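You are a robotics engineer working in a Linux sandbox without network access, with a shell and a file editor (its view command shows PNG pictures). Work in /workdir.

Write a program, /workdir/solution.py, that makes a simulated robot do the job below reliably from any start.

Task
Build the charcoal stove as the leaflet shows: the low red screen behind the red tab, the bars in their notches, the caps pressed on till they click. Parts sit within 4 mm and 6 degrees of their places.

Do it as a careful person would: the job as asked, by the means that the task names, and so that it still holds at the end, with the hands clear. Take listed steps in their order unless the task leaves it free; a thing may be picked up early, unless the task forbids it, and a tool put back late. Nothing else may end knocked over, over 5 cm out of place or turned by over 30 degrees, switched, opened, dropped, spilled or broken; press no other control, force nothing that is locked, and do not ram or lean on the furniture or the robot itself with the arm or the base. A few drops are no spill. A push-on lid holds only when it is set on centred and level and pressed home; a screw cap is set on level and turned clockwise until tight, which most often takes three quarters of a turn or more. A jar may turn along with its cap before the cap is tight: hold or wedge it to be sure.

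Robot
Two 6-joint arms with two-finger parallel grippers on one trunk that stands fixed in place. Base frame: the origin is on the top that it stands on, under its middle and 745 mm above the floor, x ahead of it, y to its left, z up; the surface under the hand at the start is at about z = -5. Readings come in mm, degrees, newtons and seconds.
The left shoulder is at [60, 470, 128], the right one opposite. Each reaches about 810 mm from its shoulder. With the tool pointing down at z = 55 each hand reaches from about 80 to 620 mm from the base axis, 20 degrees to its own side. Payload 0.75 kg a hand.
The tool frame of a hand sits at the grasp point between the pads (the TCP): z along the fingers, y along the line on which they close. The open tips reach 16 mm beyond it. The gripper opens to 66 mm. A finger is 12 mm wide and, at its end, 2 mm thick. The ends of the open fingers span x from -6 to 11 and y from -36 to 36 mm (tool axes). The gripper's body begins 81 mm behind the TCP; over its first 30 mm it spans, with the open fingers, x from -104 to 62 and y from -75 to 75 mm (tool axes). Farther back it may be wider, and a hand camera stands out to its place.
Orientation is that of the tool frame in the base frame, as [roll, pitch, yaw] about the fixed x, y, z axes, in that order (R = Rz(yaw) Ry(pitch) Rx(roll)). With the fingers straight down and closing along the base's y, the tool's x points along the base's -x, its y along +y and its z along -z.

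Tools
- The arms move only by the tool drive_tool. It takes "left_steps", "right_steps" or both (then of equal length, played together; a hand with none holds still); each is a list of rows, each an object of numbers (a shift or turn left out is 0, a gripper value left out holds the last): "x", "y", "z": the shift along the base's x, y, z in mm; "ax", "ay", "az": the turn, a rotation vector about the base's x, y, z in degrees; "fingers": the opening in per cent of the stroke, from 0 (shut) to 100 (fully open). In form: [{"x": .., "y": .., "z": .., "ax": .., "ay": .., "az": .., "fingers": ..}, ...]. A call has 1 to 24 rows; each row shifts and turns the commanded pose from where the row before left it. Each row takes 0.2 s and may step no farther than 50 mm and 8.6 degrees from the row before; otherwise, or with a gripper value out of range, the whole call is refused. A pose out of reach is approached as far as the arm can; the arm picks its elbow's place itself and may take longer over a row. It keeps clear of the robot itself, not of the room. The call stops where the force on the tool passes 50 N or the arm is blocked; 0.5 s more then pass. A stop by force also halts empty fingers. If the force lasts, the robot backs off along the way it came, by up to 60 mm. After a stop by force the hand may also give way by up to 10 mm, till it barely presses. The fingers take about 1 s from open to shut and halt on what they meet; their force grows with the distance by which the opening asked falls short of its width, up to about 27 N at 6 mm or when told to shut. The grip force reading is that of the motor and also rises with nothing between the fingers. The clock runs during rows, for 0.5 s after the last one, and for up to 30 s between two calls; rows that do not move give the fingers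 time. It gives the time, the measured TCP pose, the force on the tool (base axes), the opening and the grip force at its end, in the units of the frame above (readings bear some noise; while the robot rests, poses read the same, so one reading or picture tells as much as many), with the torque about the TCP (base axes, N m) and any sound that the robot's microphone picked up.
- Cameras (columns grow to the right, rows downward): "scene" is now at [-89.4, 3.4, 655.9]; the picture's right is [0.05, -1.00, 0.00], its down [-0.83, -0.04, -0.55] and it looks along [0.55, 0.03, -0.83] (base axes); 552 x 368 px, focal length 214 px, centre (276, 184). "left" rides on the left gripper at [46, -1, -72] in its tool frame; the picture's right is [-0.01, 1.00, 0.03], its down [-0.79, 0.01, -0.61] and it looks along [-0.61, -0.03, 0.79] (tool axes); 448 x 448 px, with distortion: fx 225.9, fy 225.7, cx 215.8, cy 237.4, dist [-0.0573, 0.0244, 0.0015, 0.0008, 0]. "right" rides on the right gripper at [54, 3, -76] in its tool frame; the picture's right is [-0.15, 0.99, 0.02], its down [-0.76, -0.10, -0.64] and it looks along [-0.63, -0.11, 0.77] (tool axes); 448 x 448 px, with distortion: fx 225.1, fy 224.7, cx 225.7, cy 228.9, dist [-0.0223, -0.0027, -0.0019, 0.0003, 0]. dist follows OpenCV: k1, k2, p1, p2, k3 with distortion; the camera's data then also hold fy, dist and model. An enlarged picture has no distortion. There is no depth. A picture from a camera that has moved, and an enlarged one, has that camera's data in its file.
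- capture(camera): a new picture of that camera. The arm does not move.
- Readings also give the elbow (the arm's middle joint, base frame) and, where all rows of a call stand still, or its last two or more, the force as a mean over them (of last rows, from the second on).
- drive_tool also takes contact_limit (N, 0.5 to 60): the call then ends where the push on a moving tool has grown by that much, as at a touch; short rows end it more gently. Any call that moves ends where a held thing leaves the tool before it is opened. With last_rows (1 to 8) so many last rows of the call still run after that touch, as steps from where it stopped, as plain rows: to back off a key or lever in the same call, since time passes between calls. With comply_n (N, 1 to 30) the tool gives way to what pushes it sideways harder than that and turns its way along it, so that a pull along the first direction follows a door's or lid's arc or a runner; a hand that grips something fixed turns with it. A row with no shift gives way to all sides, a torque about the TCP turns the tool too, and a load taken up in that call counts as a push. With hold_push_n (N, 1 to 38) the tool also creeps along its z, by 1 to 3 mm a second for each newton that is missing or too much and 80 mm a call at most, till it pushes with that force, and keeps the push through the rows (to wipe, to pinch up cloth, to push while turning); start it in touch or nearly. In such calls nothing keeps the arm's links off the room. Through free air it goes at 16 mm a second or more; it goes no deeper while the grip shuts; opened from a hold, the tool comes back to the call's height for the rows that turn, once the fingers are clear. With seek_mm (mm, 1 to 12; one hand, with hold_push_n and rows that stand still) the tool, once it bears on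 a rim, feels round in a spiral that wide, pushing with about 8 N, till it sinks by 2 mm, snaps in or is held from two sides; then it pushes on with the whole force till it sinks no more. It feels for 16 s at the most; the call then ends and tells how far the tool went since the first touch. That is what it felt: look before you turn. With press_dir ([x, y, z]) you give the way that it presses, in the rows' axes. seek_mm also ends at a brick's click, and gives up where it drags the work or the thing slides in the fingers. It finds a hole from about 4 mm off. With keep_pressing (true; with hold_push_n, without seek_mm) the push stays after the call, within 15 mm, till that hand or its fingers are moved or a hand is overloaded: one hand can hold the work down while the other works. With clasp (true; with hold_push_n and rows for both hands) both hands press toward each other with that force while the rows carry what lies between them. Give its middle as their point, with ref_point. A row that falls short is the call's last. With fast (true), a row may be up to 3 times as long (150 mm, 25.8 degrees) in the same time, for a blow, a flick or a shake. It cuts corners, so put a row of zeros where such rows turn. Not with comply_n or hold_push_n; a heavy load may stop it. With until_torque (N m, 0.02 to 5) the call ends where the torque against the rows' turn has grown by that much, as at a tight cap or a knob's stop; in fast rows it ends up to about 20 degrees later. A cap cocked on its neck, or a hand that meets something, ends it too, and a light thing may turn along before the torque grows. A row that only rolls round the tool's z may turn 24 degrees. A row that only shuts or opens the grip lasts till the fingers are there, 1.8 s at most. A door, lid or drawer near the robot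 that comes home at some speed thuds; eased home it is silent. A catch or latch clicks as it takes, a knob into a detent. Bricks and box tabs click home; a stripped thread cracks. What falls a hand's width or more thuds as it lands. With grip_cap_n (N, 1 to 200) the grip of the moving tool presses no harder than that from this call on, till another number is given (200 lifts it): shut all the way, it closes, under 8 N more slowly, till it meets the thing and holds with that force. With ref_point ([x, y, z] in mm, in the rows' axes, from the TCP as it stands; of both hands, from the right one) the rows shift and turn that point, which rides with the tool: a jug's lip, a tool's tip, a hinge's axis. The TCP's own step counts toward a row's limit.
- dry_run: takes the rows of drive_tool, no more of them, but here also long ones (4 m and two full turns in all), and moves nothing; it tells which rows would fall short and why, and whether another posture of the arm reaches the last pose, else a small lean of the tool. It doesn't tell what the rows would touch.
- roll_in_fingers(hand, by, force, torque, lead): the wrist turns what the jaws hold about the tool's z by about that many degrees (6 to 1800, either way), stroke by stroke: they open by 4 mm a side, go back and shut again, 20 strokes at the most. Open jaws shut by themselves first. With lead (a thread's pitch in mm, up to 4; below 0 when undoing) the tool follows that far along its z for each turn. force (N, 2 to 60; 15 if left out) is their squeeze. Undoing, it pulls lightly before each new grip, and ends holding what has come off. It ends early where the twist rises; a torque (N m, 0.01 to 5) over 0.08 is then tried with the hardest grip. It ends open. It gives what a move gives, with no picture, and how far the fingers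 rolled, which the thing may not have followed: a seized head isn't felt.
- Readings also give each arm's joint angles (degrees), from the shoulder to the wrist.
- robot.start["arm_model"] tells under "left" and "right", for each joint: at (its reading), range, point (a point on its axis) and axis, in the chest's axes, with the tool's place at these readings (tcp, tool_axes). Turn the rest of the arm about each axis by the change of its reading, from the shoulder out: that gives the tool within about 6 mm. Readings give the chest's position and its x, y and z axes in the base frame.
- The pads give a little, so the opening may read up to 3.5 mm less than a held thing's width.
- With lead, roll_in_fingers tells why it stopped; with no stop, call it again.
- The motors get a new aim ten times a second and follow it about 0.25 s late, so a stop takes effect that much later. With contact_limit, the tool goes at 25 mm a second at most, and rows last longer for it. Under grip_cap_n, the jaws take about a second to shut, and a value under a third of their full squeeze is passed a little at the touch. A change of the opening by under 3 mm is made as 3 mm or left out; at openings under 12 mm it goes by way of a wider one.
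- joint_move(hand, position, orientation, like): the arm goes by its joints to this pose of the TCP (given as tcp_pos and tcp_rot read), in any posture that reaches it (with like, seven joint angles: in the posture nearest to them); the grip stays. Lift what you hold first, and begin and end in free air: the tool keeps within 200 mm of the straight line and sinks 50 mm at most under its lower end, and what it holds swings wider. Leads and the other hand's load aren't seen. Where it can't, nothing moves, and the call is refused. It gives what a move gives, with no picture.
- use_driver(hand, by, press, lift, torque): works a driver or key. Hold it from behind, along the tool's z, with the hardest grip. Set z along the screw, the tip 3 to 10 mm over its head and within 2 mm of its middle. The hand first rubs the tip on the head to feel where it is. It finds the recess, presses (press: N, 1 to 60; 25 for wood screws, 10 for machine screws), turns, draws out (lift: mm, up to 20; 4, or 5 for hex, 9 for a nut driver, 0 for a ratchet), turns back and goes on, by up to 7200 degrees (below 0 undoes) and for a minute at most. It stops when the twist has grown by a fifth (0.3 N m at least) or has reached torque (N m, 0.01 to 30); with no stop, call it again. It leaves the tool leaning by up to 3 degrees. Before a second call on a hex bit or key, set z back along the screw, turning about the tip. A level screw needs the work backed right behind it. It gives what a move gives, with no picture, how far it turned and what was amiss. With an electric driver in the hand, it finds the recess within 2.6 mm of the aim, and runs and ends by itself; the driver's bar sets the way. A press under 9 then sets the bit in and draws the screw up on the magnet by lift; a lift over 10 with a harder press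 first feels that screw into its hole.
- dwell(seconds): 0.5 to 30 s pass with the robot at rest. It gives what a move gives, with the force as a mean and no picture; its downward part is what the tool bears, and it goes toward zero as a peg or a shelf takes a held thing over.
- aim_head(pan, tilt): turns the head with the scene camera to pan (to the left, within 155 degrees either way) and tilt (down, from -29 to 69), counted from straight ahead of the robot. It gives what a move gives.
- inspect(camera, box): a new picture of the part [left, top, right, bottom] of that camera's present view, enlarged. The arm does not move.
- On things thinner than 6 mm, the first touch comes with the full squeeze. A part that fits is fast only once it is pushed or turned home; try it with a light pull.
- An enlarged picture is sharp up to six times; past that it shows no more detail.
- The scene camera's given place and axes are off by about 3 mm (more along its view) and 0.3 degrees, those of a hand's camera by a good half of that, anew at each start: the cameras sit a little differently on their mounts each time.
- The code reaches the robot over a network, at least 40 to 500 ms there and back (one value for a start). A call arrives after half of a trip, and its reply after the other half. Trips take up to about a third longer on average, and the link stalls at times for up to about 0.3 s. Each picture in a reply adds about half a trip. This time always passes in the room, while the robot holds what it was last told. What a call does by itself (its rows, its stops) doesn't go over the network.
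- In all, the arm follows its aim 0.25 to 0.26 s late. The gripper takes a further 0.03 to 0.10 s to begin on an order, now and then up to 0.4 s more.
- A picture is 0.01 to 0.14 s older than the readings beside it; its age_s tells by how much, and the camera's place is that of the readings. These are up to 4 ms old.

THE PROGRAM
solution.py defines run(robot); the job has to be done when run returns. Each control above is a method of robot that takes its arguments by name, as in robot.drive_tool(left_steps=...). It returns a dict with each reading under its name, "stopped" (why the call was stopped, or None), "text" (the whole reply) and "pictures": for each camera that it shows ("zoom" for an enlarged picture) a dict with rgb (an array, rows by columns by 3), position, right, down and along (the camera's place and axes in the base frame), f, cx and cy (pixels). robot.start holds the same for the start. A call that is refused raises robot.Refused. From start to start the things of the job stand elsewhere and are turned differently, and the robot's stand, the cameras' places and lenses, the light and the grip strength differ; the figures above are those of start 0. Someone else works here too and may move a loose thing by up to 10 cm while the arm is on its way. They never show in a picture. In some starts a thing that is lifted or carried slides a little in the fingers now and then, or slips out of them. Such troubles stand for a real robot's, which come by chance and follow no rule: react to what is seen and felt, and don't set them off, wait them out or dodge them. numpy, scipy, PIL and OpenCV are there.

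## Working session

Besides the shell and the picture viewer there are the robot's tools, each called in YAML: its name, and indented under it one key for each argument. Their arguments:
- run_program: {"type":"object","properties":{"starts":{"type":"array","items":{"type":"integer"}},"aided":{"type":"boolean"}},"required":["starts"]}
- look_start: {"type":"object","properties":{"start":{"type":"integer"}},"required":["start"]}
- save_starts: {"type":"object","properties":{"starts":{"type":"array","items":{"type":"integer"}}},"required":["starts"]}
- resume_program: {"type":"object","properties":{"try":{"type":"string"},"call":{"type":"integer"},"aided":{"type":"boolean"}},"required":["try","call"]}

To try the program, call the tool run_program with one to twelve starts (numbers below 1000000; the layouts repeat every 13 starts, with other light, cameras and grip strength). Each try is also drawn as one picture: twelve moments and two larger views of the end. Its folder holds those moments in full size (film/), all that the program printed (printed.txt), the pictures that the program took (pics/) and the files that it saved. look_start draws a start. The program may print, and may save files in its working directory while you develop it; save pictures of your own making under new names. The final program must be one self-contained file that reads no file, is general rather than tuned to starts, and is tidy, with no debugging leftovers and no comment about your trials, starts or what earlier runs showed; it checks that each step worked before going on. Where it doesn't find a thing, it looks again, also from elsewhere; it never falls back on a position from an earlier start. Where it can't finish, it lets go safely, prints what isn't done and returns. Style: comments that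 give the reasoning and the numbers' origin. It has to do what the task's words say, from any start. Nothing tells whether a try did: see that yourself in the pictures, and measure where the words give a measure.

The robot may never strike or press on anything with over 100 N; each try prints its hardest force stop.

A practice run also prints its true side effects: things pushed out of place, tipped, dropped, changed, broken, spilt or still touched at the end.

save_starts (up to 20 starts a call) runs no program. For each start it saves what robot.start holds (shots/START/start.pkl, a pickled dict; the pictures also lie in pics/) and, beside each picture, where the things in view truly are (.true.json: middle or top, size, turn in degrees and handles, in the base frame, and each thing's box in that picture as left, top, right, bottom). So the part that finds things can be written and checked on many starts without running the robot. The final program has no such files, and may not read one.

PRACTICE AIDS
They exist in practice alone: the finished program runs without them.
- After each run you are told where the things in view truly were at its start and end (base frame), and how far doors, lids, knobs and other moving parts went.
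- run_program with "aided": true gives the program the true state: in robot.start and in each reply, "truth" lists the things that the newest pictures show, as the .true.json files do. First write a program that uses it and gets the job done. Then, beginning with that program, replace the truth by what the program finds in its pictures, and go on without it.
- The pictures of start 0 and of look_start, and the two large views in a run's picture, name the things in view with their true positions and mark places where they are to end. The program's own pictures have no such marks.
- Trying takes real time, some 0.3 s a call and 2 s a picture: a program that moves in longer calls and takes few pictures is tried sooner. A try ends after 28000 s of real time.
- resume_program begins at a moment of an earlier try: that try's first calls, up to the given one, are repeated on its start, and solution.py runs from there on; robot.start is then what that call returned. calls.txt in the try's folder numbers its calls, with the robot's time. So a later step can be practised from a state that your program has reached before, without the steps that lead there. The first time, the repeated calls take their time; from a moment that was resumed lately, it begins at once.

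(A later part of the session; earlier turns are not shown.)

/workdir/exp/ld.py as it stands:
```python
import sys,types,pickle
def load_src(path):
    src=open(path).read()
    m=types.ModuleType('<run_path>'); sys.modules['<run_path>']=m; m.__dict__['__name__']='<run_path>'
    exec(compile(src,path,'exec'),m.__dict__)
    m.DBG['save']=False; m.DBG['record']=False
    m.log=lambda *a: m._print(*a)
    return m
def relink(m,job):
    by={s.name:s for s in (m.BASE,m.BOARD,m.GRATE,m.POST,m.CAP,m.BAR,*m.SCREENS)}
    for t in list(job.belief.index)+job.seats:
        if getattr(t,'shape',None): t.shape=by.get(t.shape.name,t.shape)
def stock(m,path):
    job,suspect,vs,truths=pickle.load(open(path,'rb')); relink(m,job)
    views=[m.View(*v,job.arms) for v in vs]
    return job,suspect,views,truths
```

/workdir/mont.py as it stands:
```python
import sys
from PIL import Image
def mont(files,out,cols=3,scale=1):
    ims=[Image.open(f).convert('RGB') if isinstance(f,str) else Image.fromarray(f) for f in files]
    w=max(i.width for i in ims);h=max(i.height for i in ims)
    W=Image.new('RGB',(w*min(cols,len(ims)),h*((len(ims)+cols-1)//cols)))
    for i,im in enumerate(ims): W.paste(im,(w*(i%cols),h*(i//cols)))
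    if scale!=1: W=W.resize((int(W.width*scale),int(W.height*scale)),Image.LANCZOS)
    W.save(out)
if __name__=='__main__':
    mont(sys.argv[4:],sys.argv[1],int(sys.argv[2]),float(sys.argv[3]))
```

run_program:
  starts: [82,83,84,85,86,87,88,89,90,91,92,93]
  aided: true

```text
start 82: the program ran to its end; ended at 1609 s after 1003 calls; force stops 0; side effects: none; picture: runs/030_start82/film.png
truly, at the start (base frame, mm): coal grate middle [360.0, 498.0, 20.0], turned -177.0 degrees; coal grate middle [231.0, 622.0, 20.0], turned 100.0 degrees; low screen middle [474.0, 578.0, 39.0], turned 71.0 degrees; notched screen middle [511.0, 565.0, 63.0], turned -109.0 degrees; notched screen middle [592.0, 538.0, 63.0], turned -109.0 degrees; tall screen middle [552.0, 552.0, 63.0], turned -109.0 degrees; grooved post middle [461.0, 28.0, 78.0], turned 86.0 degrees; grooved post middle [457.0, -38.0, 78.0], turned -179.0 degrees; grooved post middle [453.0, -104.0, 78.0], turned 86.0 degrees; grooved post middle [449.0, -170.0, 78.0], turned 86.0 degrees; pot bar middle [201.0, -55.0, 25.0], turned 86.0 degrees; pot bar middle [251.0, -44.0, 25.0], turned -91.0 degrees; pot bar middle [289.0, -75.0, 25.0], turned 89.0 degrees; post cap middle [387.0, 9.0, 19.0], turned 31.0 degrees; post cap middle [352.0, -43.0, 19.0], turned -141.0 degrees; post cap middle [361.0, -118.0, 19.0], turned 79.0 degrees
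truly, at the end (base frame, mm): coal grate middle [367.0, 196.0, 39.0], turned 89.0 degrees; coal grate middle [369.0, 285.0, 39.0], turned 89.0 degrees; low screen middle [262.0, 242.0, 69.0], turned -91.0 degrees; notched screen middle [366.0, 133.0, 93.0], turned -1.0 degrees; notched screen middle [369.0, 347.0, 93.0], turned -1.0 degrees; tall screen middle [474.0, 238.0, 93.0], turned 89.0 degrees; grooved post middle [473.0, 132.0, 87.0], turned 89.0 degrees; grooved post middle [259.0, 135.0, 87.0], turned -91.0 degrees; grooved post middle [263.0, 349.0, 87.0], turned 179.0 degrees; grooved post middle [476.0, 346.0, 87.0], turned -91.0 degrees; pot bar middle [421.0, 240.0, 139.0], turned 89.0 degrees; pot bar middle [367.0, 241.0, 139.0], turned -91.0 degrees; pot bar middle [314.0, 241.0, 139.0], turned -91.0 degrees; post cap middle [476.0, 346.0, 154.0], turned -17.0 degrees; post cap middle [473.0, 132.0, 154.0], turned -121.0 degrees; post cap middle [263.0, 349.0, 154.0], turned -133.0 degrees
Setback: injected drop
Setback: the grate does not sit right
Setback: injected drop
Setback: injected drop
Setback: injected drop
Setback: injected drop
The stove is built.

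start 83: the program ran to its end; ended at 1885 s after 1234 calls; force stops 0; side effects: none; picture: runs/030_start83/film.png
truly, at the start (base frame, mm): coal grate middle [67.0, 190.0, 18.0], turned -96.0 degrees; coal grate middle [179.0, 331.0, 18.0], turned 90.0 degrees; low screen middle [457.0, 431.0, 36.0], turned 89.0 degrees; notched screen middle [494.0, 430.0, 58.0], turned -91.0 degrees; notched screen middle [534.0, 429.0, 58.0], turned -91.0 degrees; tall screen middle [574.0, 428.0, 58.0], turned -91.0 degrees; grooved post middle [511.0, -82.0, 73.0], turned 102.0 degrees; grooved post middle [524.0, -142.0, 73.0], turned 102.0 degrees; grooved post middle [536.0, -203.0, 73.0], turned 102.0 degrees; grooved post middle [549.0, -264.0, 73.0], turned 102.0 degrees; pot bar middle [300.0, -196.0, 23.0], turned 106.0 degrees; pot bar middle [340.0, -196.0, 23.0], turned 101.0 degrees; pot bar middle [390.0, -208.0, 23.0], turned 97.0 degrees; post cap middle [434.0, -103.0, 17.0], turned 70.0 degrees; post cap middle [425.0, -140.0, 17.0], turned 102.0 degrees; post cap middle [442.0, -229.0, 17.0], turned 63.0 degrees
truly, at the end (base frame, mm): coal grate middle [376.0, 54.0, 36.0], turned -85.0 degrees; coal grate middle [368.0, 138.0, 36.0], turned -85.0 degrees; low screen middle [271.0, 89.0, 64.0], turned 95.0 degrees; notched screen middle [380.0, -3.0, 86.0], turned -175.0 degrees; notched screen middle [362.0, 196.0, 86.0], turned -175.0 degrees; tall screen middle [471.0, 106.0, 86.0], turned -85.0 degrees; grooved post middle [280.0, -12.0, 81.0], turned -175.0 degrees; grooved post middle [480.0, 6.0, 81.0], turned 95.0 degrees; grooved post middle [263.0, 187.0, 81.0], turned -175.0 degrees; grooved post middle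 [462.0, 205.0, 81.0], turned -85.0 degrees; pot bar middle [421.0, 101.0, 130.0], turned 95.0 degrees; pot bar middle [371.0, 95.0, 130.0], turned 95.0 degrees; pot bar middle [322.0, 91.0, 130.0], turned 95.0 degrees; post cap middle [281.0, -12.0, 145.0], turned 93.0 degrees; post cap middle [263.0, 187.0, 144.0], turned 157.0 degrees; post cap middle [480.0, 6.0, 144.0], turned -177.0 degrees
Setback: stopped in row 3 (left hand): the held thing left the tool; the commanded pose is now the measured one
Setback: injected drop
Setback: injected drop
Setback: the bar is not where it was
Setback: injected drop
Setback: injected drop
Setback: injected drop
Setback: injected drop
Not done: front right cap (no click heard)

start 84: the program ran to its end; ended at 708 s after 428 calls; force stops 1, the hardest at 50 N; side effects: none; picture: runs/030_start84/film.png
truly, at the start (base frame, mm): coal grate middle [320.0, 417.0, 12.0], turned -101.0 degrees; coal grate middle [333.0, 572.0, 12.0], turned 100.0 degrees; low screen middle [511.0, 494.0, 30.0], turned 79.0 degrees; notched screen middle [549.0, 487.0, 53.0], turned -101.0 degrees; notched screen middle [629.0, 471.0, 53.0], turned -101.0 degrees; tall screen middle [589.0, 479.0, 53.0], turned -101.0 degrees; grooved post middle [423.0, -47.0, 68.0], turned 82.0 degrees; grooved post middle [414.0, -110.0, 68.0], turned 82.0 degrees; grooved post middle [405.0, -173.0, 68.0], turned 82.0 degrees; grooved post middle [396.0, -236.0, 68.0], turned 82.0 degrees; pot bar middle [168.0, -106.0, 17.0], turned -98.0 degrees; pot bar middle [219.0, -93.0, 17.0], turned 79.0 degrees; pot bar middle [266.0, -104.0, 17.0], turned 84.0 degrees; post cap middle [348.0, -47.0, 10.0], turned -56.0 degrees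; post cap middle [350.0, -96.0, 10.0], turned 152.0 degrees; post cap middle [333.0, -138.0, 10.0], turned 153.0 degrees
truly, at the end (base frame, mm): coal grate middle [385.0, 203.0, 30.0], turned -97.0 degrees; coal grate middle [374.0, 119.0, 30.0], turned 83.0 degrees; low screen middle [511.0, 494.0, 30.0], turned 79.0 degrees; notched screen middle [549.0, 487.0, 53.0], turned -101.0 degrees; notched screen middle [629.0, 471.0, 53.0], turned -101.0 degrees; tall screen middle [589.0, 479.0, 53.0], turned -101.0 degrees; grooved post middle [467.0, 47.0, 76.0], turned 173.0 degrees; grooved post middle [493.0, 250.0, 76.0], turned 173.0 degrees; grooved post middle [290.0, 276.0, 76.0], turned 172.0 degrees; grooved post middle [127.0, -10.0, 2.0], turned -179.0 degrees; pot bar middle [168.0, -107.0, 17.0], turned -98.0 degrees; pot bar middle [219.0, -93.0, 17.0], turned 79.0 degrees; pot bar middle [266.0, -104.0, 17.0], turned 84.0 degrees; post cap middle [348.0, -47.0, 10.0], turned -56.0 degrees; post cap middle [350.0, -96.0, 10.0], turned 152.0 degrees; post cap middle [333.0, -138.0, 10.0], turned 153.0 degrees
Setback: injected drop
Setback: injected drop
Setback: no post is within reach
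Setback: no post is within reach
Setback: no post is within reach
Giving up: no post is within reach
Not done: front right post, back tall screen, right notched screen, left notched screen, front low screen, back bar, middle bar, front bar, back left cap, back right cap, front left cap, front right cap

start 85: the program ran to its end; ended at 2255 s after 1243 calls; force stops 0; side effects: none; picture: runs/030_start85/film.png
truly, at the start (base frame, mm): coal grate middle [13.0, 282.0, 10.0], turned -101.0 degrees; coal grate middle [229.0, 321.0, 10.0], turned -5.0 degrees; low screen middle [332.0, 487.0, 29.0], turned 72.0 degrees; notched screen middle [368.0, 475.0, 52.0], turned -108.0 degrees; notched screen middle [446.0, 449.0, 52.0], turned -108.0 degrees; tall screen middle [407.0, 462.0, 52.0], turned -108.0 degrees; grooved post middle [431.0, -114.0, 66.0], turned 5.0 degrees; grooved post middle [442.0, -176.0, 66.0], turned 100.0 degrees; grooved post middle [453.0, -239.0, 66.0], turned 105.0 degrees; grooved post middle [465.0, -301.0, 66.0], turned 100.0 degrees; pot bar middle [208.0, -251.0, 15.0], turned 100.0 degrees; pot bar middle [257.0, -254.0, 15.0], turned 100.0 degrees; pot bar middle [299.0, -235.0, 15.0], turned 100.0 degrees; post cap middle [363.0, -141.0, 9.0], turned 93.0 degrees; post cap middle [349.0, -196.0, 9.0], turned -152.0 degrees; post cap middle [353.0, -286.0, 9.0], turned -80.0 degrees
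truly, at the end (base frame, mm): coal grate middle [305.0, 49.0, 29.0], turned -75.0 degrees; coal grate middle [282.0, 131.0, 29.0], turned 105.0 degrees; low screen middle [196.0, 65.0, 57.0], turned -75.0 degrees; notched screen middle [267.0, 189.0, 80.0], turned -165.0 degrees; notched screen middle [322.0, -7.0, 80.0], turned 15.0 degrees; tall screen middle [393.0, 119.0, 80.0], turned -75.0 degrees; grooved post middle [222.0, -35.0, 75.0], turned 105.0 degrees; grooved post middle [420.0, 20.0, 75.0], turned 105.0 degrees; grooved post middle [168.0, 162.0, 75.0], turned 15.0 degrees; grooved post middle [365.0, 217.0, 75.0], turned 15.0 degrees; pot bar middle [294.0, 92.0, 125.0], turned -75.0 degrees; pot bar middle [344.0, 105.0, 125.0], turned 106.0 degrees; pot bar middle [245.0, 77.0, 125.0], turned -75.0 degrees; post cap middle [420.0, 20.0, 139.0], turned 44.0 degrees; post cap middle [222.0, -35.0, 139.0], turned 32.0 degrees; post cap middle [168.0, 162.0, 139.0], turned -79.0 degrees
Setback: injected drop
Setback: injected drop
Setback: injected drop
Setback: injected drop
Setback: injected drop
Setback: injected drop
Setback: the cap does not sit right
The stove is built.

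start 86: the program ran to its end; ended at 1811 s after 1026 calls; force stops 1, the hardest at 50 N; side effects: none; picture: runs/030_start86/film.png
truly, at the start (base frame, mm): coal grate middle [310.0, 285.0, 18.0], turned -86.0 degrees; coal grate middle [279.0, 465.0, 18.0], turned -21.0 degrees; low screen middle [463.0, 395.0, 37.0], turned 106.0 degrees; notched screen middle [500.0, 406.0, 60.0], turned -74.0 degrees; notched screen middle [579.0, 429.0, 60.0], turned -74.0 degrees; tall screen middle [540.0, 418.0, 60.0], turned -74.0 degrees; grooved post middle [442.0, -118.0, 75.0], turned 92.0 degrees; grooved post middle [444.0, -182.0, 75.0], turned 92.0 degrees; grooved post middle [446.0, -246.0, 75.0], turned 176.0 degrees; grooved post middle [447.0, -310.0, 75.0], turned 96.0 degrees; pot bar middle [194.0, -244.0, 23.0], turned 96.0 degrees; pot bar middle [240.0, -230.0, 23.0], turned 97.0 degrees; pot bar middle [287.0, -234.0, 23.0], turned 97.0 degrees; post cap middle [380.0, -121.0, 17.0], turned 145.0 degrees; post cap middle [357.0, -160.0, 17.0], turned 103.0 degrees; post cap middle [358.0, -223.0, 17.0], turned 19.0 degrees
truly, at the end (base frame, mm): coal grate middle [362.0, 56.0, 37.0], turned -88.0 degrees; coal grate middle [360.0, 143.0, 37.0], turned -88.0 degrees; low screen middle [258.0, 96.0, 66.0], turned 92.0 degrees; notched screen middle [363.0, -5.0, 89.0], turned -179.0 degrees; notched screen middle [357.0, 203.0, 89.0], turned -178.0 degrees; tall screen middle [464.0, 102.0, 89.0], turned -88.0 degrees; grooved post middle [260.0, -7.0, 83.0], turned -179.0 degrees; grooved post middle [462.0, 206.0, 83.0], turned 92.0 degrees; grooved post middle [254.0, 200.0, 83.0], turned -178.0 degrees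; grooved post middle [467.0, -2.0, 83.0], turned 2.0 degrees; pot bar middle [360.0, 99.0, 134.0], turned -88.0 degrees; pot bar middle [309.0, 98.0, 134.0], turned 92.0 degrees; pot bar middle [412.0, 99.0, 134.0], turned 92.0 degrees; post cap middle [467.0, -2.0, 149.0], turned 56.0 degrees; post cap middle [260.0, -7.0, 149.0], turned 114.0 degrees; post cap middle [254.0, 200.0, 149.0], turned 36.0 degrees
Setback: injected drop
Setback: injected drop
Setback: injected drop
Setback: injected drop
The stove is built.

start 87: the program ran to its end; ended at 1582 s after 1045 calls; force stops 0; side effects: none; picture: runs/030_start87/film.png
truly, at the start (base frame, mm): coal grate middle [336.0, 225.0, 11.0], turned -99.0 degrees; coal grate middle [317.0, 418.0, 11.0], turned 5.0 degrees; low screen middle [468.0, 354.0, 29.0], turned 78.0 degrees; notched screen middle [506.0, 347.0, 52.0], turned -102.0 degrees; notched screen middle [586.0, 330.0, 52.0], turned -102.0 degrees; tall screen middle [546.0, 338.0, 52.0], turned -102.0 degrees; grooved post middle [462.0, -197.0, 67.0], turned 86.0 degrees; grooved post middle [458.0, -261.0, 67.0], turned 2.0 degrees; grooved post middle [455.0, -324.0, 67.0], turned 90.0 degrees; grooved post middle [451.0, -387.0, 67.0], turned 87.0 degrees; pot bar middle [224.0, -281.0, 16.0], turned 88.0 degrees; pot bar middle [275.0, -280.0, 16.0], turned 95.0 degrees; pot bar middle [311.0, -292.0, 16.0], turned 99.0 degrees; post cap middle [381.0, -198.0, 10.0], turned 176.0 degrees; post cap middle [394.0, -249.0, 10.0], turned -134.0 degrees; post cap middle [370.0, -313.0, 10.0], turned 174.0 degrees
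truly, at the end (base frame, mm): coal grate middle [369.0, -21.0, 29.0], turned -91.0 degrees; coal grate middle [370.0, 64.0, 29.0], turned 90.0 degrees; low screen middle [268.0, 24.0, 58.0], turned 89.0 degrees; notched screen middle [368.0, -79.0, 81.0], turned 180.0 degrees; notched screen middle [370.0, 125.0, 81.0], turned -1.0 degrees; tall screen middle [472.0, 22.0, 81.0], turned -90.0 degrees; grooved post middle [266.0, -79.0, 76.0], turned 180.0 degrees; grooved post middle [472.0, 124.0, 76.0], turned -91.0 degrees; grooved post middle [268.0, 126.0, 76.0], turned 180.0 degrees; grooved post middle [471.0, -81.0, 76.0], turned 89.0 degrees; pot bar middle [421.0, 23.0, 126.0], turned -90.0 degrees; pot bar middle [318.0, 22.0, 126.0], turned 89.0 degrees; pot bar middle [369.0, 24.0, 126.0], turned -90.0 degrees; post cap middle [471.0, -81.0, 140.0], turned -168.0 degrees; post cap middle [266.0, -79.0, 140.0], turned -123.0 degrees; post cap middle [268.0, 126.0, 140.0], turned -83.0 degrees
Setback: the grate is not where it was
Setback: injected drop
Setback: injected drop
Setback: injected drop
Setback: injected drop
Trying again: injected drop
Trying again: injected drop
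Setback: stopped in row 1 (right hand): the held thing left the tool; the commanded pose is now the measured one
The stove is built.

start 88: the program ran to its end; ended at 403 s after 304 calls; force stops 0; side effects: none; picture: runs/030_start88/film.png
truly, at the start (base frame, mm): coal grate middle [252.0, 383.0, 18.0], turned -116.0 degrees; coal grate middle [268.0, 533.0, 18.0], turned 165.0 degrees; low screen middle [442.0, 507.0, 35.0], turned -101.0 degrees; notched screen middle [553.0, 495.0, 56.0], turned -101.0 degrees; notched screen middle [515.0, 502.0, 56.0], turned -101.0 degrees; tall screen middle [478.0, 509.0, 56.0], turned -101.0 degrees; grooved post middle [470.0, -46.0, 70.0], turned 93.0 degrees; grooved post middle [473.0, -105.0, 70.0], turned -87.0 degrees; grooved post middle [476.0, -164.0, 70.0], turned 93.0 degrees; grooved post middle [480.0, -223.0, 70.0], turned 93.0 degrees; pot bar middle [253.0, -156.0, 22.0], turned 93.0 degrees; pot bar middle [290.0, -145.0, 22.0], turned 93.0 degrees; pot bar middle [337.0, -156.0, 22.0], turned 100.0 degrees; post cap middle [426.0, -66.0, 17.0], turned -54.0 degrees; post cap middle [386.0, -116.0, 17.0], turned -148.0 degrees; post cap middle [395.0, -185.0, 17.0], turned 138.0 degrees
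truly, at the end (base frame, mm): coal grate middle [332.0, 276.0, 43.0], turned -104.0 degrees; coal grate middle [372.0, 136.0, 35.0], turned 90.0 degrees; low screen middle [442.0, 507.0, 35.0], turned -101.0 degrees; notched screen middle [553.0, 495.0, 56.0], turned -101.0 degrees; notched screen middle [515.0, 502.0, 56.0], turned -101.0 degrees; tall screen middle [478.0, 509.0, 56.0], turned -101.0 degrees; grooved post middle [470.0, -46.0, 70.0], turned 93.0 degrees; grooved post middle [473.0, -105.0, 70.0], turned -87.0 degrees; grooved post middle [476.0, -164.0, 70.0], turned 93.0 degrees; grooved post middle [480.0, -223.0, 70.0], turned 93.0 degrees; pot bar middle [253.0, -156.0, 22.0], turned 93.0 degrees; pot bar middle [290.0, -145.0, 22.0], turned 93.0 degrees; pot bar middle [337.0, -156.0, 22.0], turned 100.0 degrees; post cap middle [426.0, -66.0, 17.0], turned -54.0 degrees; post cap middle [386.0, -116.0, 17.0], turned -148.0 degrees; post cap middle [395.0, -185.0, 17.0], turned 138.0 degrees
Setback: injected drop
Setback: the grate is not where it was
Setback: no grate is within reach
Setback: the grate is not where it was
Setback: no grate is within reach
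Setback: no grate is within reach
Giving up: no grate is within reach
Not done: left grate, back left post, back right post, front left post, front right post, back tall screen, right notched screen, left notched screen, front low screen, back bar, middle bar, front bar, back left cap, back right cap, front left cap, front right cap

start 89: the program ran to its end; ended at 1818 s after 1051 calls; force stops 0; side effects: none; picture: runs/030_start89/film.png
truly, at the start (base frame, mm): coal grate middle [108.0, 200.0, 13.0], turned 1.0 degrees; coal grate middle [280.0, 338.0, 13.0], turned 111.0 degrees; low screen middle [472.0, 376.0, 32.0], turned 101.0 degrees; notched screen middle [510.0, 384.0, 55.0], turned -79.0 degrees; notched screen middle [550.0, 392.0, 55.0], turned -79.0 degrees; tall screen middle [591.0, 400.0, 55.0], turned -79.0 degrees; grooved post middle [448.0, -118.0, 70.0], turned 98.0 degrees; grooved post middle [456.0, -182.0, 70.0], turned 9.0 degrees; grooved post middle [465.0, -245.0, 70.0], turned -175.0 degrees; grooved post middle [474.0, -309.0, 70.0], turned 98.0 degrees; pot bar middle [231.0, -238.0, 19.0], turned 100.0 degrees; pot bar middle [260.0, -227.0, 19.0], turned 99.0 degrees; pot bar middle [318.0, -237.0, 19.0], turned 112.0 degrees; post cap middle [378.0, -119.0, 12.0], turned -128.0 degrees; post cap middle [360.0, -211.0, 12.0], turned 26.0 degrees; post cap middle [376.0, -255.0, 12.0], turned -51.0 degrees
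truly, at the end (base frame, mm): coal grate middle [339.0, 130.0, 32.0], turned 91.0 degrees; coal grate middle [340.0, 43.0, 32.0], turned 91.0 degrees; low screen middle [235.0, 84.0, 61.0], turned 90.0 degrees; notched screen middle [338.0, 189.0, 84.0], turned 0.0 degrees; notched screen middle [340.0, -19.0, 84.0], turned 1.0 degrees; tall screen middle [443.0, 87.0, 84.0], turned -89.0 degrees; grooved post middle [237.0, -19.0, 79.0], turned -179.0 degrees; grooved post middle [235.0, 188.0, 79.0], turned 90.0 degrees; grooved post middle [444.0, -16.0, 79.0], turned -179.0 degrees; grooved post middle [442.0, 190.0, 79.0], turned -179.0 degrees; pot bar middle [339.0, 86.0, 129.0], turned -89.0 degrees; pot bar middle [391.0, 86.0, 129.0], turned 90.0 degrees; pot bar middle [287.0, 86.0, 129.0], turned -89.0 degrees; post cap middle [444.0, -16.0, 144.0], turned 133.0 degrees; post cap middle [442.0, 190.0, 144.0], turned 112.0 degrees; post cap middle [237.0, -19.0, 144.0], turned 19.0 degrees
Setback: injected drop
Setback: the right hand cannot reach that far
Setback: injected drop
Setback: injected drop
Setback: the bar is not where it was
Setback: injected drop
Setback: injected drop
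The stove is built.

start 90: the program ran to its end; ended at 897 s after 412 calls; force stops 0; side effects: none; picture: runs/030_start90/film.png
truly, at the start (base frame, mm): coal grate middle [258.0, 300.0, 17.0], turned 73.0 degrees; coal grate middle [266.0, 456.0, 17.0], turned -152.0 degrees; low screen middle [431.0, 461.0, 34.0], turned -97.0 degrees; notched screen middle [466.0, 457.0, 55.0], turned -97.0 degrees; notched screen middle [503.0, 452.0, 55.0], turned -97.0 degrees; tall screen middle [540.0, 447.0, 55.0], turned -97.0 degrees; grooved post middle [436.0, -95.0, 69.0], turned -93.0 degrees; grooved post middle [433.0, -153.0, 69.0], turned 87.0 degrees; grooved post middle [429.0, -211.0, 69.0], turned 87.0 degrees; grooved post middle [426.0, -269.0, 69.0], turned 91.0 degrees; pot bar middle [208.0, -170.0, 22.0], turned 87.0 degrees; pot bar middle [256.0, -176.0, 22.0], turned 80.0 degrees; pot bar middle [299.0, -160.0, 22.0], turned -95.0 degrees; post cap middle [363.0, -91.0, 16.0], turned 59.0 degrees; post cap middle [377.0, -132.0, 16.0], turned -105.0 degrees; post cap middle [356.0, -193.0, 16.0], turned -47.0 degrees
truly, at the end (base frame, mm): coal grate middle [386.0, 53.0, 34.0], turned 83.0 degrees; coal grate middle [394.0, 133.0, 34.0], turned -97.0 degrees; low screen middle [431.0, 461.0, 34.0], turned -97.0 degrees; notched screen middle [466.0, 457.0, 55.0], turned -97.0 degrees; notched screen middle [503.0, 452.0, 55.0], turned -97.0 degrees; tall screen middle [540.0, 447.0, 55.0], turned -97.0 degrees; grooved post middle [308.0, 198.0, 76.0], turned -98.0 degrees; grooved post middle [471.0, -11.0, 76.0], turned 82.0 degrees; grooved post middle [495.0, 175.0, 76.0], turned 172.0 degrees;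 grooved post middle [400.0, -104.0, 18.0], turned 177.0 degrees; pot bar middle [208.0, -170.0, 22.0], turned 87.0 degrees; pot bar middle [256.0, -176.0, 22.0], turned 80.0 degrees; pot bar middle [299.0, -160.0, 22.0], turned -95.0 degrees; post cap middle [362.0, -91.0, 16.0], turned 59.0 degrees; post cap middle [376.0, -131.0, 16.0], turned -106.0 degrees; post cap middle [356.0, -193.0, 16.0], turned -47.0 degrees
Setback: injected drop
Setback: injected drop
Setback: no post is within reach
Setback: no post is within reach
Setback: no post is within reach
Giving up: no post is within reach
Not done: front right post, back tall screen, right notched screen, left notched screen, front low screen, back bar, middle bar, front bar, back left cap, back right cap, front left cap, front right cap

start 91: the program ran to its end; ended at 1662 s after 1047 calls; force stops 0; side effects: none; picture: runs/030_start91/film.png
truly, at the start (base frame, mm): coal grate middle [310.0, 311.0, 15.0], turned 82.0 degrees; coal grate middle [321.0, 451.0, 15.0], turned 56.0 degrees; low screen middle [478.0, 376.0, 34.0], turned 86.0 degrees; notched screen middle [516.0, 374.0, 57.0], turned -94.0 degrees; notched screen middle [600.0, 367.0, 57.0], turned -94.0 degrees; tall screen middle [558.0, 370.0, 57.0], turned -94.0 degrees; grooved post middle [388.0, -165.0, 72.0], turned 81.0 degrees; grooved post middle [377.0, -229.0, 72.0], turned 81.0 degrees; grooved post middle [367.0, -293.0, 72.0], turned 81.0 degrees; grooved post middle [357.0, -357.0, 72.0], turned -6.0 degrees; pot bar middle [127.0, -221.0, 20.0], turned 81.0 degrees; pot bar middle [170.0, -224.0, 20.0], turned 76.0 degrees; pot bar middle [225.0, -231.0, 20.0], turned 80.0 degrees; post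 cap middle [313.0, -172.0, 14.0], turned -133.0 degrees; post cap middle [295.0, -235.0, 14.0], turned -114.0 degrees; post cap middle [297.0, -282.0, 14.0], turned 138.0 degrees
truly, at the end (base frame, mm): coal grate middle [350.0, 41.0, 34.0], turned 88.0 degrees; coal grate middle [352.0, 127.0, 34.0], turned 88.0 degrees; low screen middle [248.0, 87.0, 63.0], turned 88.0 degrees; notched screen middle [347.0, -21.0, 87.0], turned -2.0 degrees; notched screen middle [354.0, 188.0, 87.0], turned 178.0 degrees; tall screen middle [456.0, 79.0, 87.0], turned -92.0 degrees; grooved post middle [452.0, -24.0, 81.0], turned 178.0 degrees; grooved post middle [243.0, -17.0, 81.0], turned 88.0 degrees; grooved post middle [251.0, 192.0, 81.0], turned 178.0 degrees; grooved post middle [459.0, 185.0, 81.0], turned -2.0 degrees; pot bar middle [351.0, 84.0, 132.0], turned 88.0 degrees; pot bar middle [403.0, 82.0, 132.0], turned -92.0 degrees; pot bar middle [298.0, 86.0, 132.0], turned -92.0 degrees; post cap middle [459.0, 185.0, 147.0], turned 74.0 degrees; post cap middle [452.0, -24.0, 147.0], turned -18.0 degrees; post cap middle [251.0, 192.0, 147.0], turned -4.0 degrees
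Setback: injected drop
Setback: injected drop
Setback: injected drop
Setback: injected drop
Setback: injected drop
Setback: injected drop
The stove is built.

start 92: the program ran to its end; ended at 1258 s after 863 calls; force stops 0; side effects: stove bar was dropped, not set down; picture: runs/030_start92/film.png
truly, at the start (base frame, mm): coal grate middle [151.0, 332.0, 13.0], turned 96.0 degrees; coal grate middle [280.0, 465.0, 13.0], turned -96.0 degrees; low screen middle [433.0, 465.0, 31.0], turned 73.0 degrees; notched screen middle [547.0, 431.0, 54.0], turned -107.0 degrees; notched screen middle [508.0, 442.0, 54.0], turned -107.0 degrees; tall screen middle [469.0, 454.0, 54.0], turned -107.0 degrees; grooved post middle [377.0, -118.0, 69.0], turned 86.0 degrees; grooved post middle [373.0, -181.0, 69.0], turned 85.0 degrees; grooved post middle [369.0, -244.0, 69.0], turned 86.0 degrees; grooved post middle [365.0, -307.0, 69.0], turned 86.0 degrees; pot bar middle [130.0, -197.0, 18.0], turned 86.0 degrees; pot bar middle [176.0, -200.0, 18.0], turned 96.0 degrees; pot bar middle [235.0, -197.0, 18.0], turned 90.0 degrees; post cap middle [268.0, -139.0, 12.0], turned 48.0 degrees; post cap middle [299.0, -194.0, 12.0], turned 38.0 degrees; post cap middle [277.0, -243.0, 12.0], turned 47.0 degrees
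truly, at the end (base frame, mm): coal grate middle [352.0, 140.0, 31.0], turned 93.0 degrees; coal grate middle [357.0, 57.0, 31.0], turned -87.0 degrees; low screen middle [252.0, 94.0, 60.0], turned -87.0 degrees; notched screen middle [352.0, 201.0, 88.0], turned -177.0 degrees; notched screen middle [360.0, -3.0, 83.0], turned 3.0 degrees; tall screen middle [457.0, 105.0, 83.0], turned -88.0 degrees; grooved post middle [461.0, 3.0, 77.0], turned -177.0 degrees; grooved post middle [453.0, 206.0, 77.0], turned 93.0 degrees; grooved post middle [258.0, -7.0, 77.0], turned 93.0 degrees; grooved post middle [248.0, 195.0, 77.0], turned 93.0 degrees; pot bar middle [306.0, 123.0, 36.0], turned 96.0 degrees; pot bar middle [176.0, -200.0, 18.0], turned 96.0 degrees; pot bar middle [235.0, -197.0, 18.0], turned 90.0 degrees; post cap middle [268.0, -139.0, 12.0], turned 48.0 degrees; post cap middle [299.0, -194.0, 12.0], turned 38.0 degrees; post cap middle [277.0, -243.0, 12.0], turned 47.0 degrees
Setback: injected drop
Setback: stopped in row 5 (left hand): the held thing left the tool; the commanded pose is now the measured one
Setback: injected drop
Setback: injected drop
Setback: the notched screen does not sit right
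Setback: the notched screen does not sit right
Setback: the notched screen does not sit right
Giving up: the notched screen does not sit right
Not done: left notched screen, back bar, middle bar, front bar, back left cap, back right cap, front left cap, front right cap

start 93: the program ran to its end; ended at 783 s after 359 calls; force stops 0; side effects: none; picture: runs/030_start93/film.png
truly, at the start (base frame, mm): coal grate middle [275.0, 460.0, 15.0], turned 91.0 degrees; coal grate middle [221.0, 632.0, 15.0], turned -77.0 degrees; low screen middle [427.0, 553.0, 34.0], turned 112.0 degrees; notched screen middle [464.0, 567.0, 58.0], turned -68.0 degrees; notched screen middle [503.0, 583.0, 58.0], turned -68.0 degrees; tall screen middle [542.0, 599.0, 58.0], turned -68.0 degrees; grooved post middle [505.0, 46.0, 73.0], turned 178.0 degrees; grooved post middle [505.0, -19.0, 73.0], turned -84.0 degrees; grooved post middle [505.0, -85.0, 73.0], turned 90.0 degrees; grooved post middle [506.0, -150.0, 73.0], turned 90.0 degrees; pot bar middle [253.0, -37.0, 20.0], turned 90.0 degrees; pot bar middle [296.0, -42.0, 20.0], turned 99.0 degrees; pot bar middle [364.0, -28.0, 20.0], turned 96.0 degrees; post cap middle [435.0, 34.0, 14.0], turned -47.0 degrees; post cap middle [440.0, -31.0, 14.0], turned 167.0 degrees; post cap middle [409.0, -87.0, 14.0], turned 130.0 degrees
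truly, at the end (base frame, mm): coal grate middle [364.0, 290.0, 34.0], turned 91.0 degrees; coal grate middle [366.0, 203.0, 34.0], turned -90.0 degrees; low screen middle [427.0, 553.0, 34.0], turned 112.0 degrees; notched screen middle [464.0, 567.0, 58.0], turned -68.0 degrees; notched screen middle [503.0, 583.0, 58.0], turned -68.0 degrees; tall screen middle [542.0, 599.0, 58.0], turned -68.0 degrees; grooved post middle [469.0, 355.0, 82.0], turned 90.0 degrees; grooved post middle [257.0, 351.0, 82.0], turned 91.0 degrees; grooved post middle [472.0, 143.0, 82.0], turned -89.0 degrees; grooved post middle [387.0, 106.0, 6.0], turned 90.0 degrees; pot bar middle [253.0, -37.0, 21.0], turned 90.0 degrees; pot bar middle [296.0, -42.0, 21.0], turned 99.0 degrees; pot bar middle [363.0, -33.0, 21.0], turned 95.0 degrees; post cap middle [435.0, 34.0, 14.0], turned -47.0 degrees; post cap middle [440.0, -31.0, 14.0], turned 167.0 degrees; post cap middle [409.0, -87.0, 14.0], turned 130.0 degrees
Setback: injected drop
Setback: no post is within reach
Setback: no post is within reach
Setback: no post is within reach
Giving up: no post is within reach
Not done: front right post, back tall screen, right notched screen, left notched screen, front low screen, back bar, middle bar, front bar, back left cap, back right cap, front left cap, front right cap
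```

```bash
cd /workdir; for s in 84 86; do grep -B8 -A4 "STOP" runs/030_start$s/log.txt | cut -c1-170 | head -30; echo; done; grep -h "thumb\|heard\|placed" runs/030_start83/log.txt | tail -14 | cut -c1-150
```

```text
[198] mv l n=24 [-149.8 -306.5 -235.5] err [1.6 3.3 -2.5] [0.4 0.1 0.] F [-0. 9. -1.] w 66.0
[199] fit#43 post left q=0.91 zz=8.5
[199] seen [0.3 -0.6 -1.5 -0.3 -0.2 -0.1] est-true [-4.5 -4.6 -1.1] yaw 0.3 tilt 0.4/0
[201] mv l n=7 [-1.1 -2.9 -65.6] err [0.9 1.6 1.6] [0.2 -0.2 0.5] F [1. -2. 4.] w 37.9
[202] mv l n=4 [-0.8 -1.5 -21.5] err [0.3 -1.1 0.1] [-0.1 -0.1 -0.1] F [0. -0. 3.] w 37.9
[203] grip 20.2 20.49 29.9 [-0.2 -0.2 1.6 -0.4 0. 0.2]
[204] mv lT n=4 [0. 0. 32.] err [-0.2 -0.4 0.5] [-0.1 -0.1 -0.4] F [1. -1. -6.] w 20.2
[205] INJECT post 0 [125.4 56.2 56.]
[207] STOP 345.8 stopped in row 11 (left hand): the force on the tool passed its limit at 50 N (the readings are from after the stop); the commanded pose is now the measu
[208] TEXT ['stops so far: 1, the hardest at 50 N']
[209] TEXT ['stops so far: 1, the hardest at 50 N']
[209] mv l n=8 [-2. 11.4 85.6] err [-1.5 1.4 -3.6] [0.7 0.3 -0.3] F [-0. -1. -5.] w 38.4
[209] PRINT Setback: injected drop

[177] mv r n=21 [179.2 189.8 -201.] err [-1.5 0.5 -1.] [-0.3 0.1 -0.] F [-9. -8. -3.] w 66.1
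[178] fit#35 post right q=0.94 zz=0.5
[178] seen [-0. -0.2 -0.2 0. 0.2 1.1] est-true [-1.2 2.5 -2.5] yaw -0.2 tilt 0.3/0
[180] mv r n=7 [0.7 -2.8 -67.7] err [-0.4 -0.2 -3.] [-0.1 0.1 0.2] F [2. 2. 4.] w 39.1
[181] mv r n=3 [0.3 0.3 -17.] err [0.1 0.1 0.5] [0.1 -0.1 0.2] F [2. 1. 4.] w 39.1
[182] grip 20.2 20.69 32.9 [-0.3 -0.2 -0.5 -0. -0.1 -0.2]
[183] mv rT n=5 [-0. 0. 34.] err [-0.1 0.5 2.6] [0.3 -0.3 0.1] F [1. 1. -7.] w 20.2
[184] INJECT post 0 [447.4 -174.5 63.4]
[186] STOP 356.7 stopped in row 9 (right hand): the force on the tool passed its limit at 50 N (the readings are from after the stop); the commanded pose is now the measu
[187] TEXT ['stops so far: 1, the hardest at 50 N']
[188] TEXT ['stops so far: 1, the hardest at 50 N']
[188] mv r n=8 [-7.1 -5.2 86.6] err [-1. 1.5 -7.3] [-0.4 0.8 0.2] F [-11. -8. -7.] w 38.3
[188] PRINT Setback: injected drop

[858] TEXT ['heard: snap']
[928] placed 0.85 [0.6 -0.6 1.4 0.6 -0.6 1.5] None est-true [-1.6 1.4 -1.8] yaw 31.2 tilt 0.4/0
[928] thumb left (-36, 0) 4.73
[942] TEXT ['heard: snap']
[973] placed 0.99 [1.8 -0.7 1.2 2. -0.7 1.2] None est-true [-1.1 2.3 -0.7] yaw -12.4 tilt 0.3/0
[1000] placed 0.96 [-0.5 1.7 1.5 -0.4 1.7 1.1] None est-true [0.4 1.3 -1.2] yaw -12.2 tilt 0.7/0
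[1000] thumb left (0, 0) 0.0
[1008] TEXT ['heard: snap']
[1028] TEXT ['heard: snap']
[1055] thumb right (-12, 0) 0.36
[1100] thumb left (-12, 0) 0.54
[1146] thumb right (0, 0) 0.85
[1191] thumb right (-12, 30) 0.93
[1234] PRINT Not done: front right cap (no click heard)
```

```bash
cd /workdir && cat exp/why.py exp/why2.py; ls runs/030_start{84,88,90,93,92}/stock*.pkl | tr '\n' ' '; python3 mont.py /tmp/a.png 2 1.0 $(for s in 84 88 90 93; do ls runs/030_start$s/film/* | sort | sed -n 12p; done); ls runs/030_start84/film
```

```text
from ld import *
import time,glob,os
m=load_src('/workdir/solution.py'); globals().update({k:v for k,v in m.__dict__.items() if not k.startswith('__')}); print=m._print
for a in sys.argv[1:]:
    run,n=a.split(':')
    job,*_=pickle.load(open(f'/workdir/runs/{run}/stock{n}.pkl','rb')); relink(m,job); job.mishaps.clear()
    seat=job.vacant()[0]; t=time.time()
    for p in job.parts(seat.shape):
        if all(s.part is not p for s in job.seats):
            job.settle(p); B=inv(job.base.pose)@p.pose
            print(a,p.shape.name,'in base',B[:3,3],B[:3,0],B[:3,2],'depth',job.depth_of(p),p in job.strays)
    try: job.plan(seat)
    except Trouble as e: print(e)
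    print(round(time.time()-t),'s')
from ld import *
import time,glob,os
m=load_src('/workdir/solution.py'); globals().update({k:v for k,v in m.__dict__.items() if not k.startswith('__')}); print=m._print
for a in sys.argv[1:]:
    run,n=a.split(':')
    job,*_=pickle.load(open(f'/workdir/runs/{run}/stock{n}.pkl','rb')); relink(m,job); job.mishaps.clear()
    seat=job.vacant()[0]
    for p in job.parts(seat.shape):
        if all(s.part is not p for s in job.seats):
            for arm in job.arms:
                room=job.room(arm,p)
                print(a,p.pose[:3,3],arm.side,sorted({(int(g.tilt),int(g.point[0])) for g in grasps(p.shape) if best_hold(room,p.shape,g,p.pose,22)}))
    if p.shape is CAP:
      for st in job.way_stations(CAP)[0::3]:
        print(st.pose[:3,3],st.pose[:3,2],[sorted({int(g.tilt) for g in grasps(CAP)[::4] if best_hold(job.room(arm),CAP,g,st.pose,20)}) for arm in job.arms[:1]])
runs/030_start84/stock120.pkl runs/030_start84/stock232.pkl runs/030_start84/stock388.pkl runs/030_start84/stock408.pkl runs/030_start84/stock428.pkl runs/030_start84/stock86.pkl runs/030_start88/stock104.pkl runs/030_start88/stock139.pkl runs/030_start88/stock177.pkl runs/030_start88/stock230.pkl runs/030_start88/stock261.pkl runs/030_start88/stock284.pkl runs/030_start88/stock304.pkl runs/030_start90/stock148.pkl runs/030_start90/stock213.pkl runs/030_start90/stock372.pkl runs/030_start90/stock392.pkl runs/030_start90/stock412.pkl runs/030_start90/stock88.pkl runs/030_start92/stock121.pkl runs/030_start92/stock184.pkl runs/030_start92/stock246.pkl runs/030_start92/stock620.pkl runs/030_start92/stock684.pkl runs/030_start92/stock753.pkl runs/030_start92/stock818.pkl runs/030_start92/stock86.pkl runs/030_start93/stock195.pkl runs/030_start93/stock319.pkl runs/030_start93/stock339.pkl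 runs/030_start93/stock359.pkl runs/030_start93/stock87.pkl 00_0s.png
01_35s.png
02_62s.png
03_103s.png
04_133s.png
05_179s.png
06_226s.png
07_282s.png
08_350s.png
09_464s.png
10_586s.png
11_708s.png
```

```bash
cd /workdir/exp && export OMP_NUM_THREADS=1; for a in 030_start84:408 030_start90:392 030_start93:339 030_start88:284; do (python3 why.py $a; python3 why2.py $a) > /tmp/why_${a%%:*}.txt 2>&1 & done; wait; cat /tmp/why_030*.txt | cut -c1-400; cd ..; grep -h "hunted post" runs/030*/log.txt | cut -c1-130
```

```text
030_start84:408 post in base [-237.2 -136.2   -7.7] [ 0. -0. -1.] [ 0.1 -1.   0. ] depth 16 True
no post is within reach
21 s
030_start84:408 [121.6  51.3   2.5] left []
030_start84:408 [121.6  51.3   2.5] right []
030_start88:284 grate in base [-473.6 -667.8   -3.8] [0.1 0.9 0.4] [ 0.  -0.4  0.9] depth 130 True
no grate is within reach
9 s
030_start88:284 [-101.3 -491.    10.2] left []
030_start88:284 [-101.3 -491.    10.2] right []
030_start90:392 post in base [  39.  -255.5    2.2] [ 0.  0. -1.] [-0.1  1.   0. ] depth 16 True
no post is within reach
24 s
030_start90:392 [ 396.9 -166.5   18.1] left []
030_start90:392 [ 396.9 -166.5   18.1] right []
030_start93:339 post in base [ -47.4 -141.3   -8.1] [ 0. -0. -1.] [ 1. -0.  0.] depth 16 True
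no post is within reach
23 s
030_start93:339 [315.5 104.5   5.8] left []
030_start93:339 [315.5 104.5   5.8] right []
[294] hunted post [459.8 25.2 7.4] [0. 0. 1.] est-true [-1. -2.7 -2.4] yaw -0.3 tilt 0.1/0
[860] hunted post [473.8 343.6 16.7] [0. -0. 1.] est-true [-2.1 -2.5 -2.2] yaw 0.1 tilt 0.1/0
[262] hunted post [532.9 -135.1 20.7] [-0. -0. 1.] est-true [-1.3 0.9 -2.8] yaw -1.0 tilt 0.2/0
[235] hunted post [121.6 51.3 2.9] [0. -1. -0.] est-true [-4.2 -4.3 0.9] yaw 11.6 tilt 90.0/90
[244] hunted post [118.3 1.6 -9.7] [0. -0. 1.] est-true [2.3 -1.4 -0.2] yaw -1.2 tilt 0.0/0
[213] hunted post [441.8 -178.6 7.2] [-0. -0. 1.] est-true [-1.2 3.3 -1.6] yaw -1.2 tilt 0.0/0
[262] hunted post [391. -148.7 2.7] [0.2 0.9 0.4] est-true [5.7 4.5 2.] yaw 11.0 tilt 68.2/68
[211] hunted post [430.6 -212.6 3.5] [-0. -0. 1.] est-true [-1.5 -0.7 -0.4] yaw 0.2 tilt 0.1/0
[216] hunted post [396.9 -166.5 18.1] [0.1 1. 0.] est-true [0.7 -2.5 0.2] yaw 6.6 tilt 89.9/90
[174] hunted post [359.8 -355.4 34.1] [-0.9 0.3 -0.1] est-true [-3.2 3.7 0.6] yaw 10.4 tilt 98.2/98
[249] hunted post [378.6 -165.2 27.8] [-0.8 -0.6 0.] est-true [-0.2 2.3 -0.2] yaw -0.8 tilt 89.1/89
[198] hunted post [315.5 104.5 5.8] [1. 0. -0.] est-true [-3.9 -1.1 -0.2] yaw -6.4 tilt 90.0/90
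```

View /tmp/a.png

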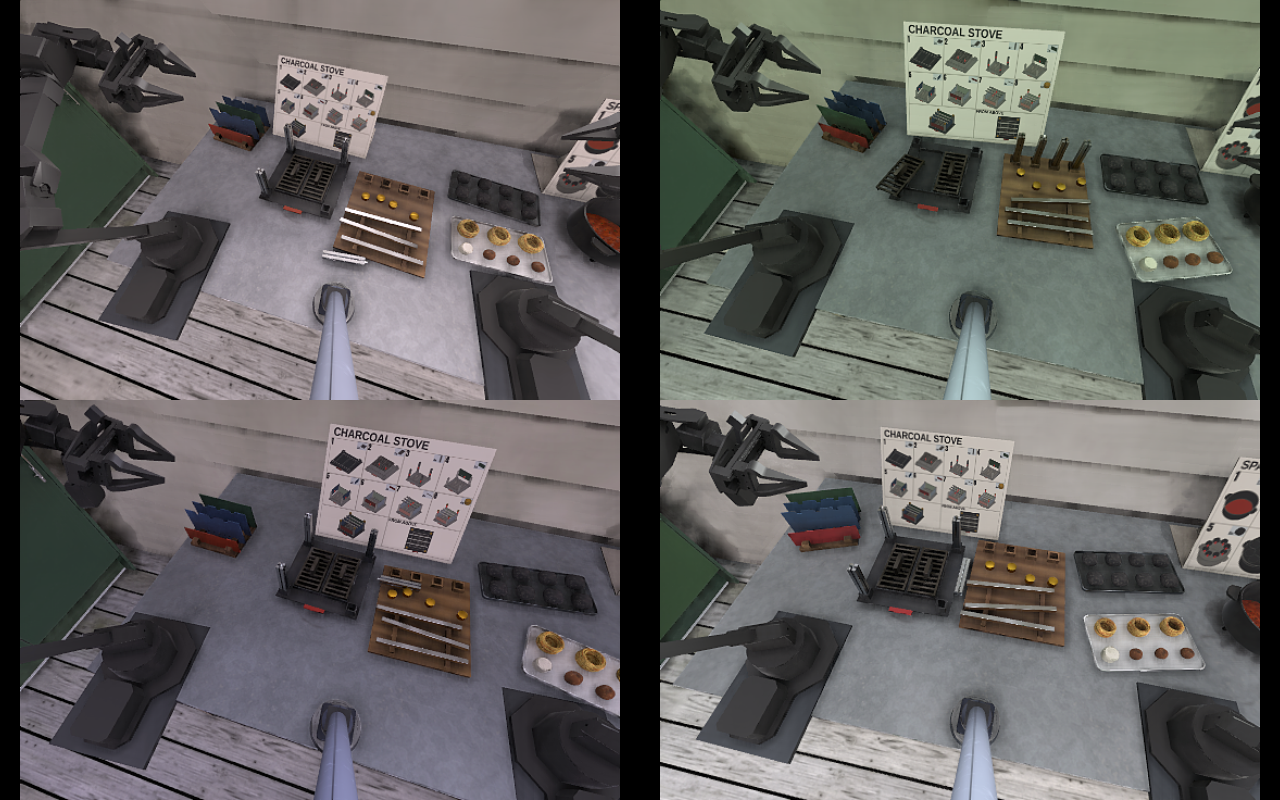

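```bash
cd /workdir && grep "hunted\|PRINT\|plan \|seen\|FAIL\|INJECT" runs/030_start88/log.txt | tail -22 | cut -c1-160; grep "^\[1[34][0-9]\].*candidate" runs/030_start88/log.txt | cut -c1-120; echo; awk -F'[][]' '$2>=590' runs/030_start92/log.txt | grep "hunted\|PRINT\|plan \|seen\|INJECT\|placed\|stock notched\|grip" | head -24 | cut -c1-160
```

```text
[151] plan right grate -> right grate left [276. 526. 3.] 0 [0 0 29] 12 0.2
[153] fit#35 grate left q=0.92 zz=82.4 FAIL
[155] PRINT Setback: the grate is not where it was
[180] fit#36 grate scene+left+right q=0.60 zz=0.2 FAIL
[180] fit#37 grate scene+left+right q=0.64 zz=1.5 FAIL
[183] hunted grate [276.9 526.6 2.5] [0. 0. 1.] est-true [8.9 -6.4 2.5] yaw 0.3 tilt 0.0/0
[183] plan right grate -> right grate left [277. 527. 3.] 0 [0 0 29] -12 0.22
[185] seen [2. 0.7 -3.3 1. -0.1 0.] est-true [9. -4.4 -0.7] yaw 0.3 tilt 1.0/0
[194] fit#43 grate scene+left+right q=0.55 zz=32.5 FAIL
[194] fit#44 grate scene+left+right q=0.57 zz=70.7 FAIL
[199] fit#47 grate scene+left+right q=0.65 zz=51.5 FAIL
[199] fit#48 grate scene+left+right q=0.66 zz=52.8 FAIL
[207] PRINT Setback: no grate is within reach
[233] hunted grate [-101.8 -558.5 28.3] [-0. -0.4 0.9] est-true [-474. -701.4 10.] yaw -14.8 tilt 22.3/0
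[233] plan left grate -> way station right [-102. -558. 28.] 130 [0 0 29] 22 0.65
[236] fit#52 grate right q=0.05 zz=6.4 FAIL
[238] PRINT Setback: the grate is not where it was
[264] hunted grate [-101.3 -491. 10.2] [-0. -0.4 0.9] est-true [-473.3 -634.5 -8.4] yaw -8.4 tilt 24.7/0
[264] PRINT Setback: no grate is within reach
[284] PRINT Setback: no grate is within reach
[304] PRINT Giving up: no grate is within reach
[304] PRINT Not done: left grate, back left post, back right post, front left post, front right post, back tall screen, right notched screen, left notched scree
[139] candidate grate [339.3 271.7 49.3] [0.1 0. 1.] 5757 0.84
[142] candidate grate [339.3 271.7 49.3] [0.1 0. 1.] 5757 0.85
[142] candidate grate [339.3 271.7 49.3] [0.1 0. 1.] 5756 0.85
[142] candidate grate [-71. -450.7 37.3] [0. -0.4 0.9] 1560 0.6
[142] candidate grate [-81.9 -446.6 39.3] [0. -0.4 0.9] 1390 0.71

[592] grip 11.9 12.18 24.7 [-1.1 -1. -1.2 -0. 0. 0.1]
[594] INJECT bar 10 [349.7 81.6 175.8]
[597] PRINT Setback: injected drop
[620] stock notched screen [357.1 -0.4 33.3] 1395 0.91 0.0 est-true [-3. 2.6 -1.5] yaw 0.1 tilt 0.0/0
[620] stock notched screen [345.6 203.9 39.9] 1420 0.25 0.9 est-true [-3.5 2.2 -0.] yaw 0.2 tilt 3.6/4
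[623] hunted bar [303.8 120.9 28.9] [-0. 0. 1.] est-true [-2.2 6.9 -1.] yaw 0.4 tilt 0.0/180
[623] plan left notched screen -> left notched screen left [346. 204. 40.] 100 [0. 0. 73.] 12 0.04
[625] seen [1.1 -0.2 0.1 0.1 0.2 -0.1] est-true [-2.3 2. 0.] yaw 0.1 tilt 3.8/4
[629] grip 1.6 2.03 25.2 [0.1 -0.6 1.7 -0.1 0. 0.1]
[660] placed 0.89 [2.9 -0.3 12.1 2.4 1.1 0.4] None est-true [-3.2 1.5 -0.2] yaw 0.5 tilt 3.4/4
[662] PRINT Setback: the notched screen does not sit right
[684] stock notched screen [356.9 -0.7 33.9] 1524 0.95 0.0 est-true [-3.1 2.4 -1.] yaw 0.1 tilt 0.2/0
[687] hunted notched screen [345.8 202.3 39.7] [0.1 0. 1.] est-true [-3.3 1.5 -0.2] yaw 0.5 tilt 3.5/4
[687] plan left notched screen -> left notched screen left [346. 202. 40.] 102 [0. 0. 73.] 0 0.1
[690] seen [-0.5 0.1 0. -0.1 -0.1 0.1] est-true [-3.9 1.6 -0.2] yaw 0.5 tilt 3.4/4
[696] grip 1.6 2.03 25.4 [1.4 -0.2 1.3 0.1 0. -0.]
[728] placed 0.9 [2.9 0.1 12. 2.5 1.2 0.4] None est-true [-3.2 1.8 -0.2] yaw 0.4 tilt 3.4/4
[730] PRINT Setback: the notched screen does not sit right
[753] stock notched screen [357. -0.6 33.9] 1524 0.93 0.0 est-true [-3.1 2.5 -0.9] yaw 0.1 tilt 0.1/0
[756] hunted notched screen [345.8 202.5 39.7] [0.1 0. 1.] est-true [-3.3 1.8 -0.2] yaw 0.4 tilt 3.4/4
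[756] plan left notched screen -> left notched screen left [346. 203. 40.] 102 [0. 0. 73.] 22 0.45
[758] seen [0.6 -0.1 -0. -0.1 0.1 0.] est-true [-2.6 1.8 -0.3] yaw 0.5 tilt 3.6/4
[763] grip 1.6 2.03 25.2 [-0.6 0.6 1.5 0. -0. 0.3]
[794] placed 0.9 [3. -0.5 11.9 2.6 1.1 0.4] None est-true [-3.1 1.5 -0.2] yaw 0.5 tilt 3.4/3
```

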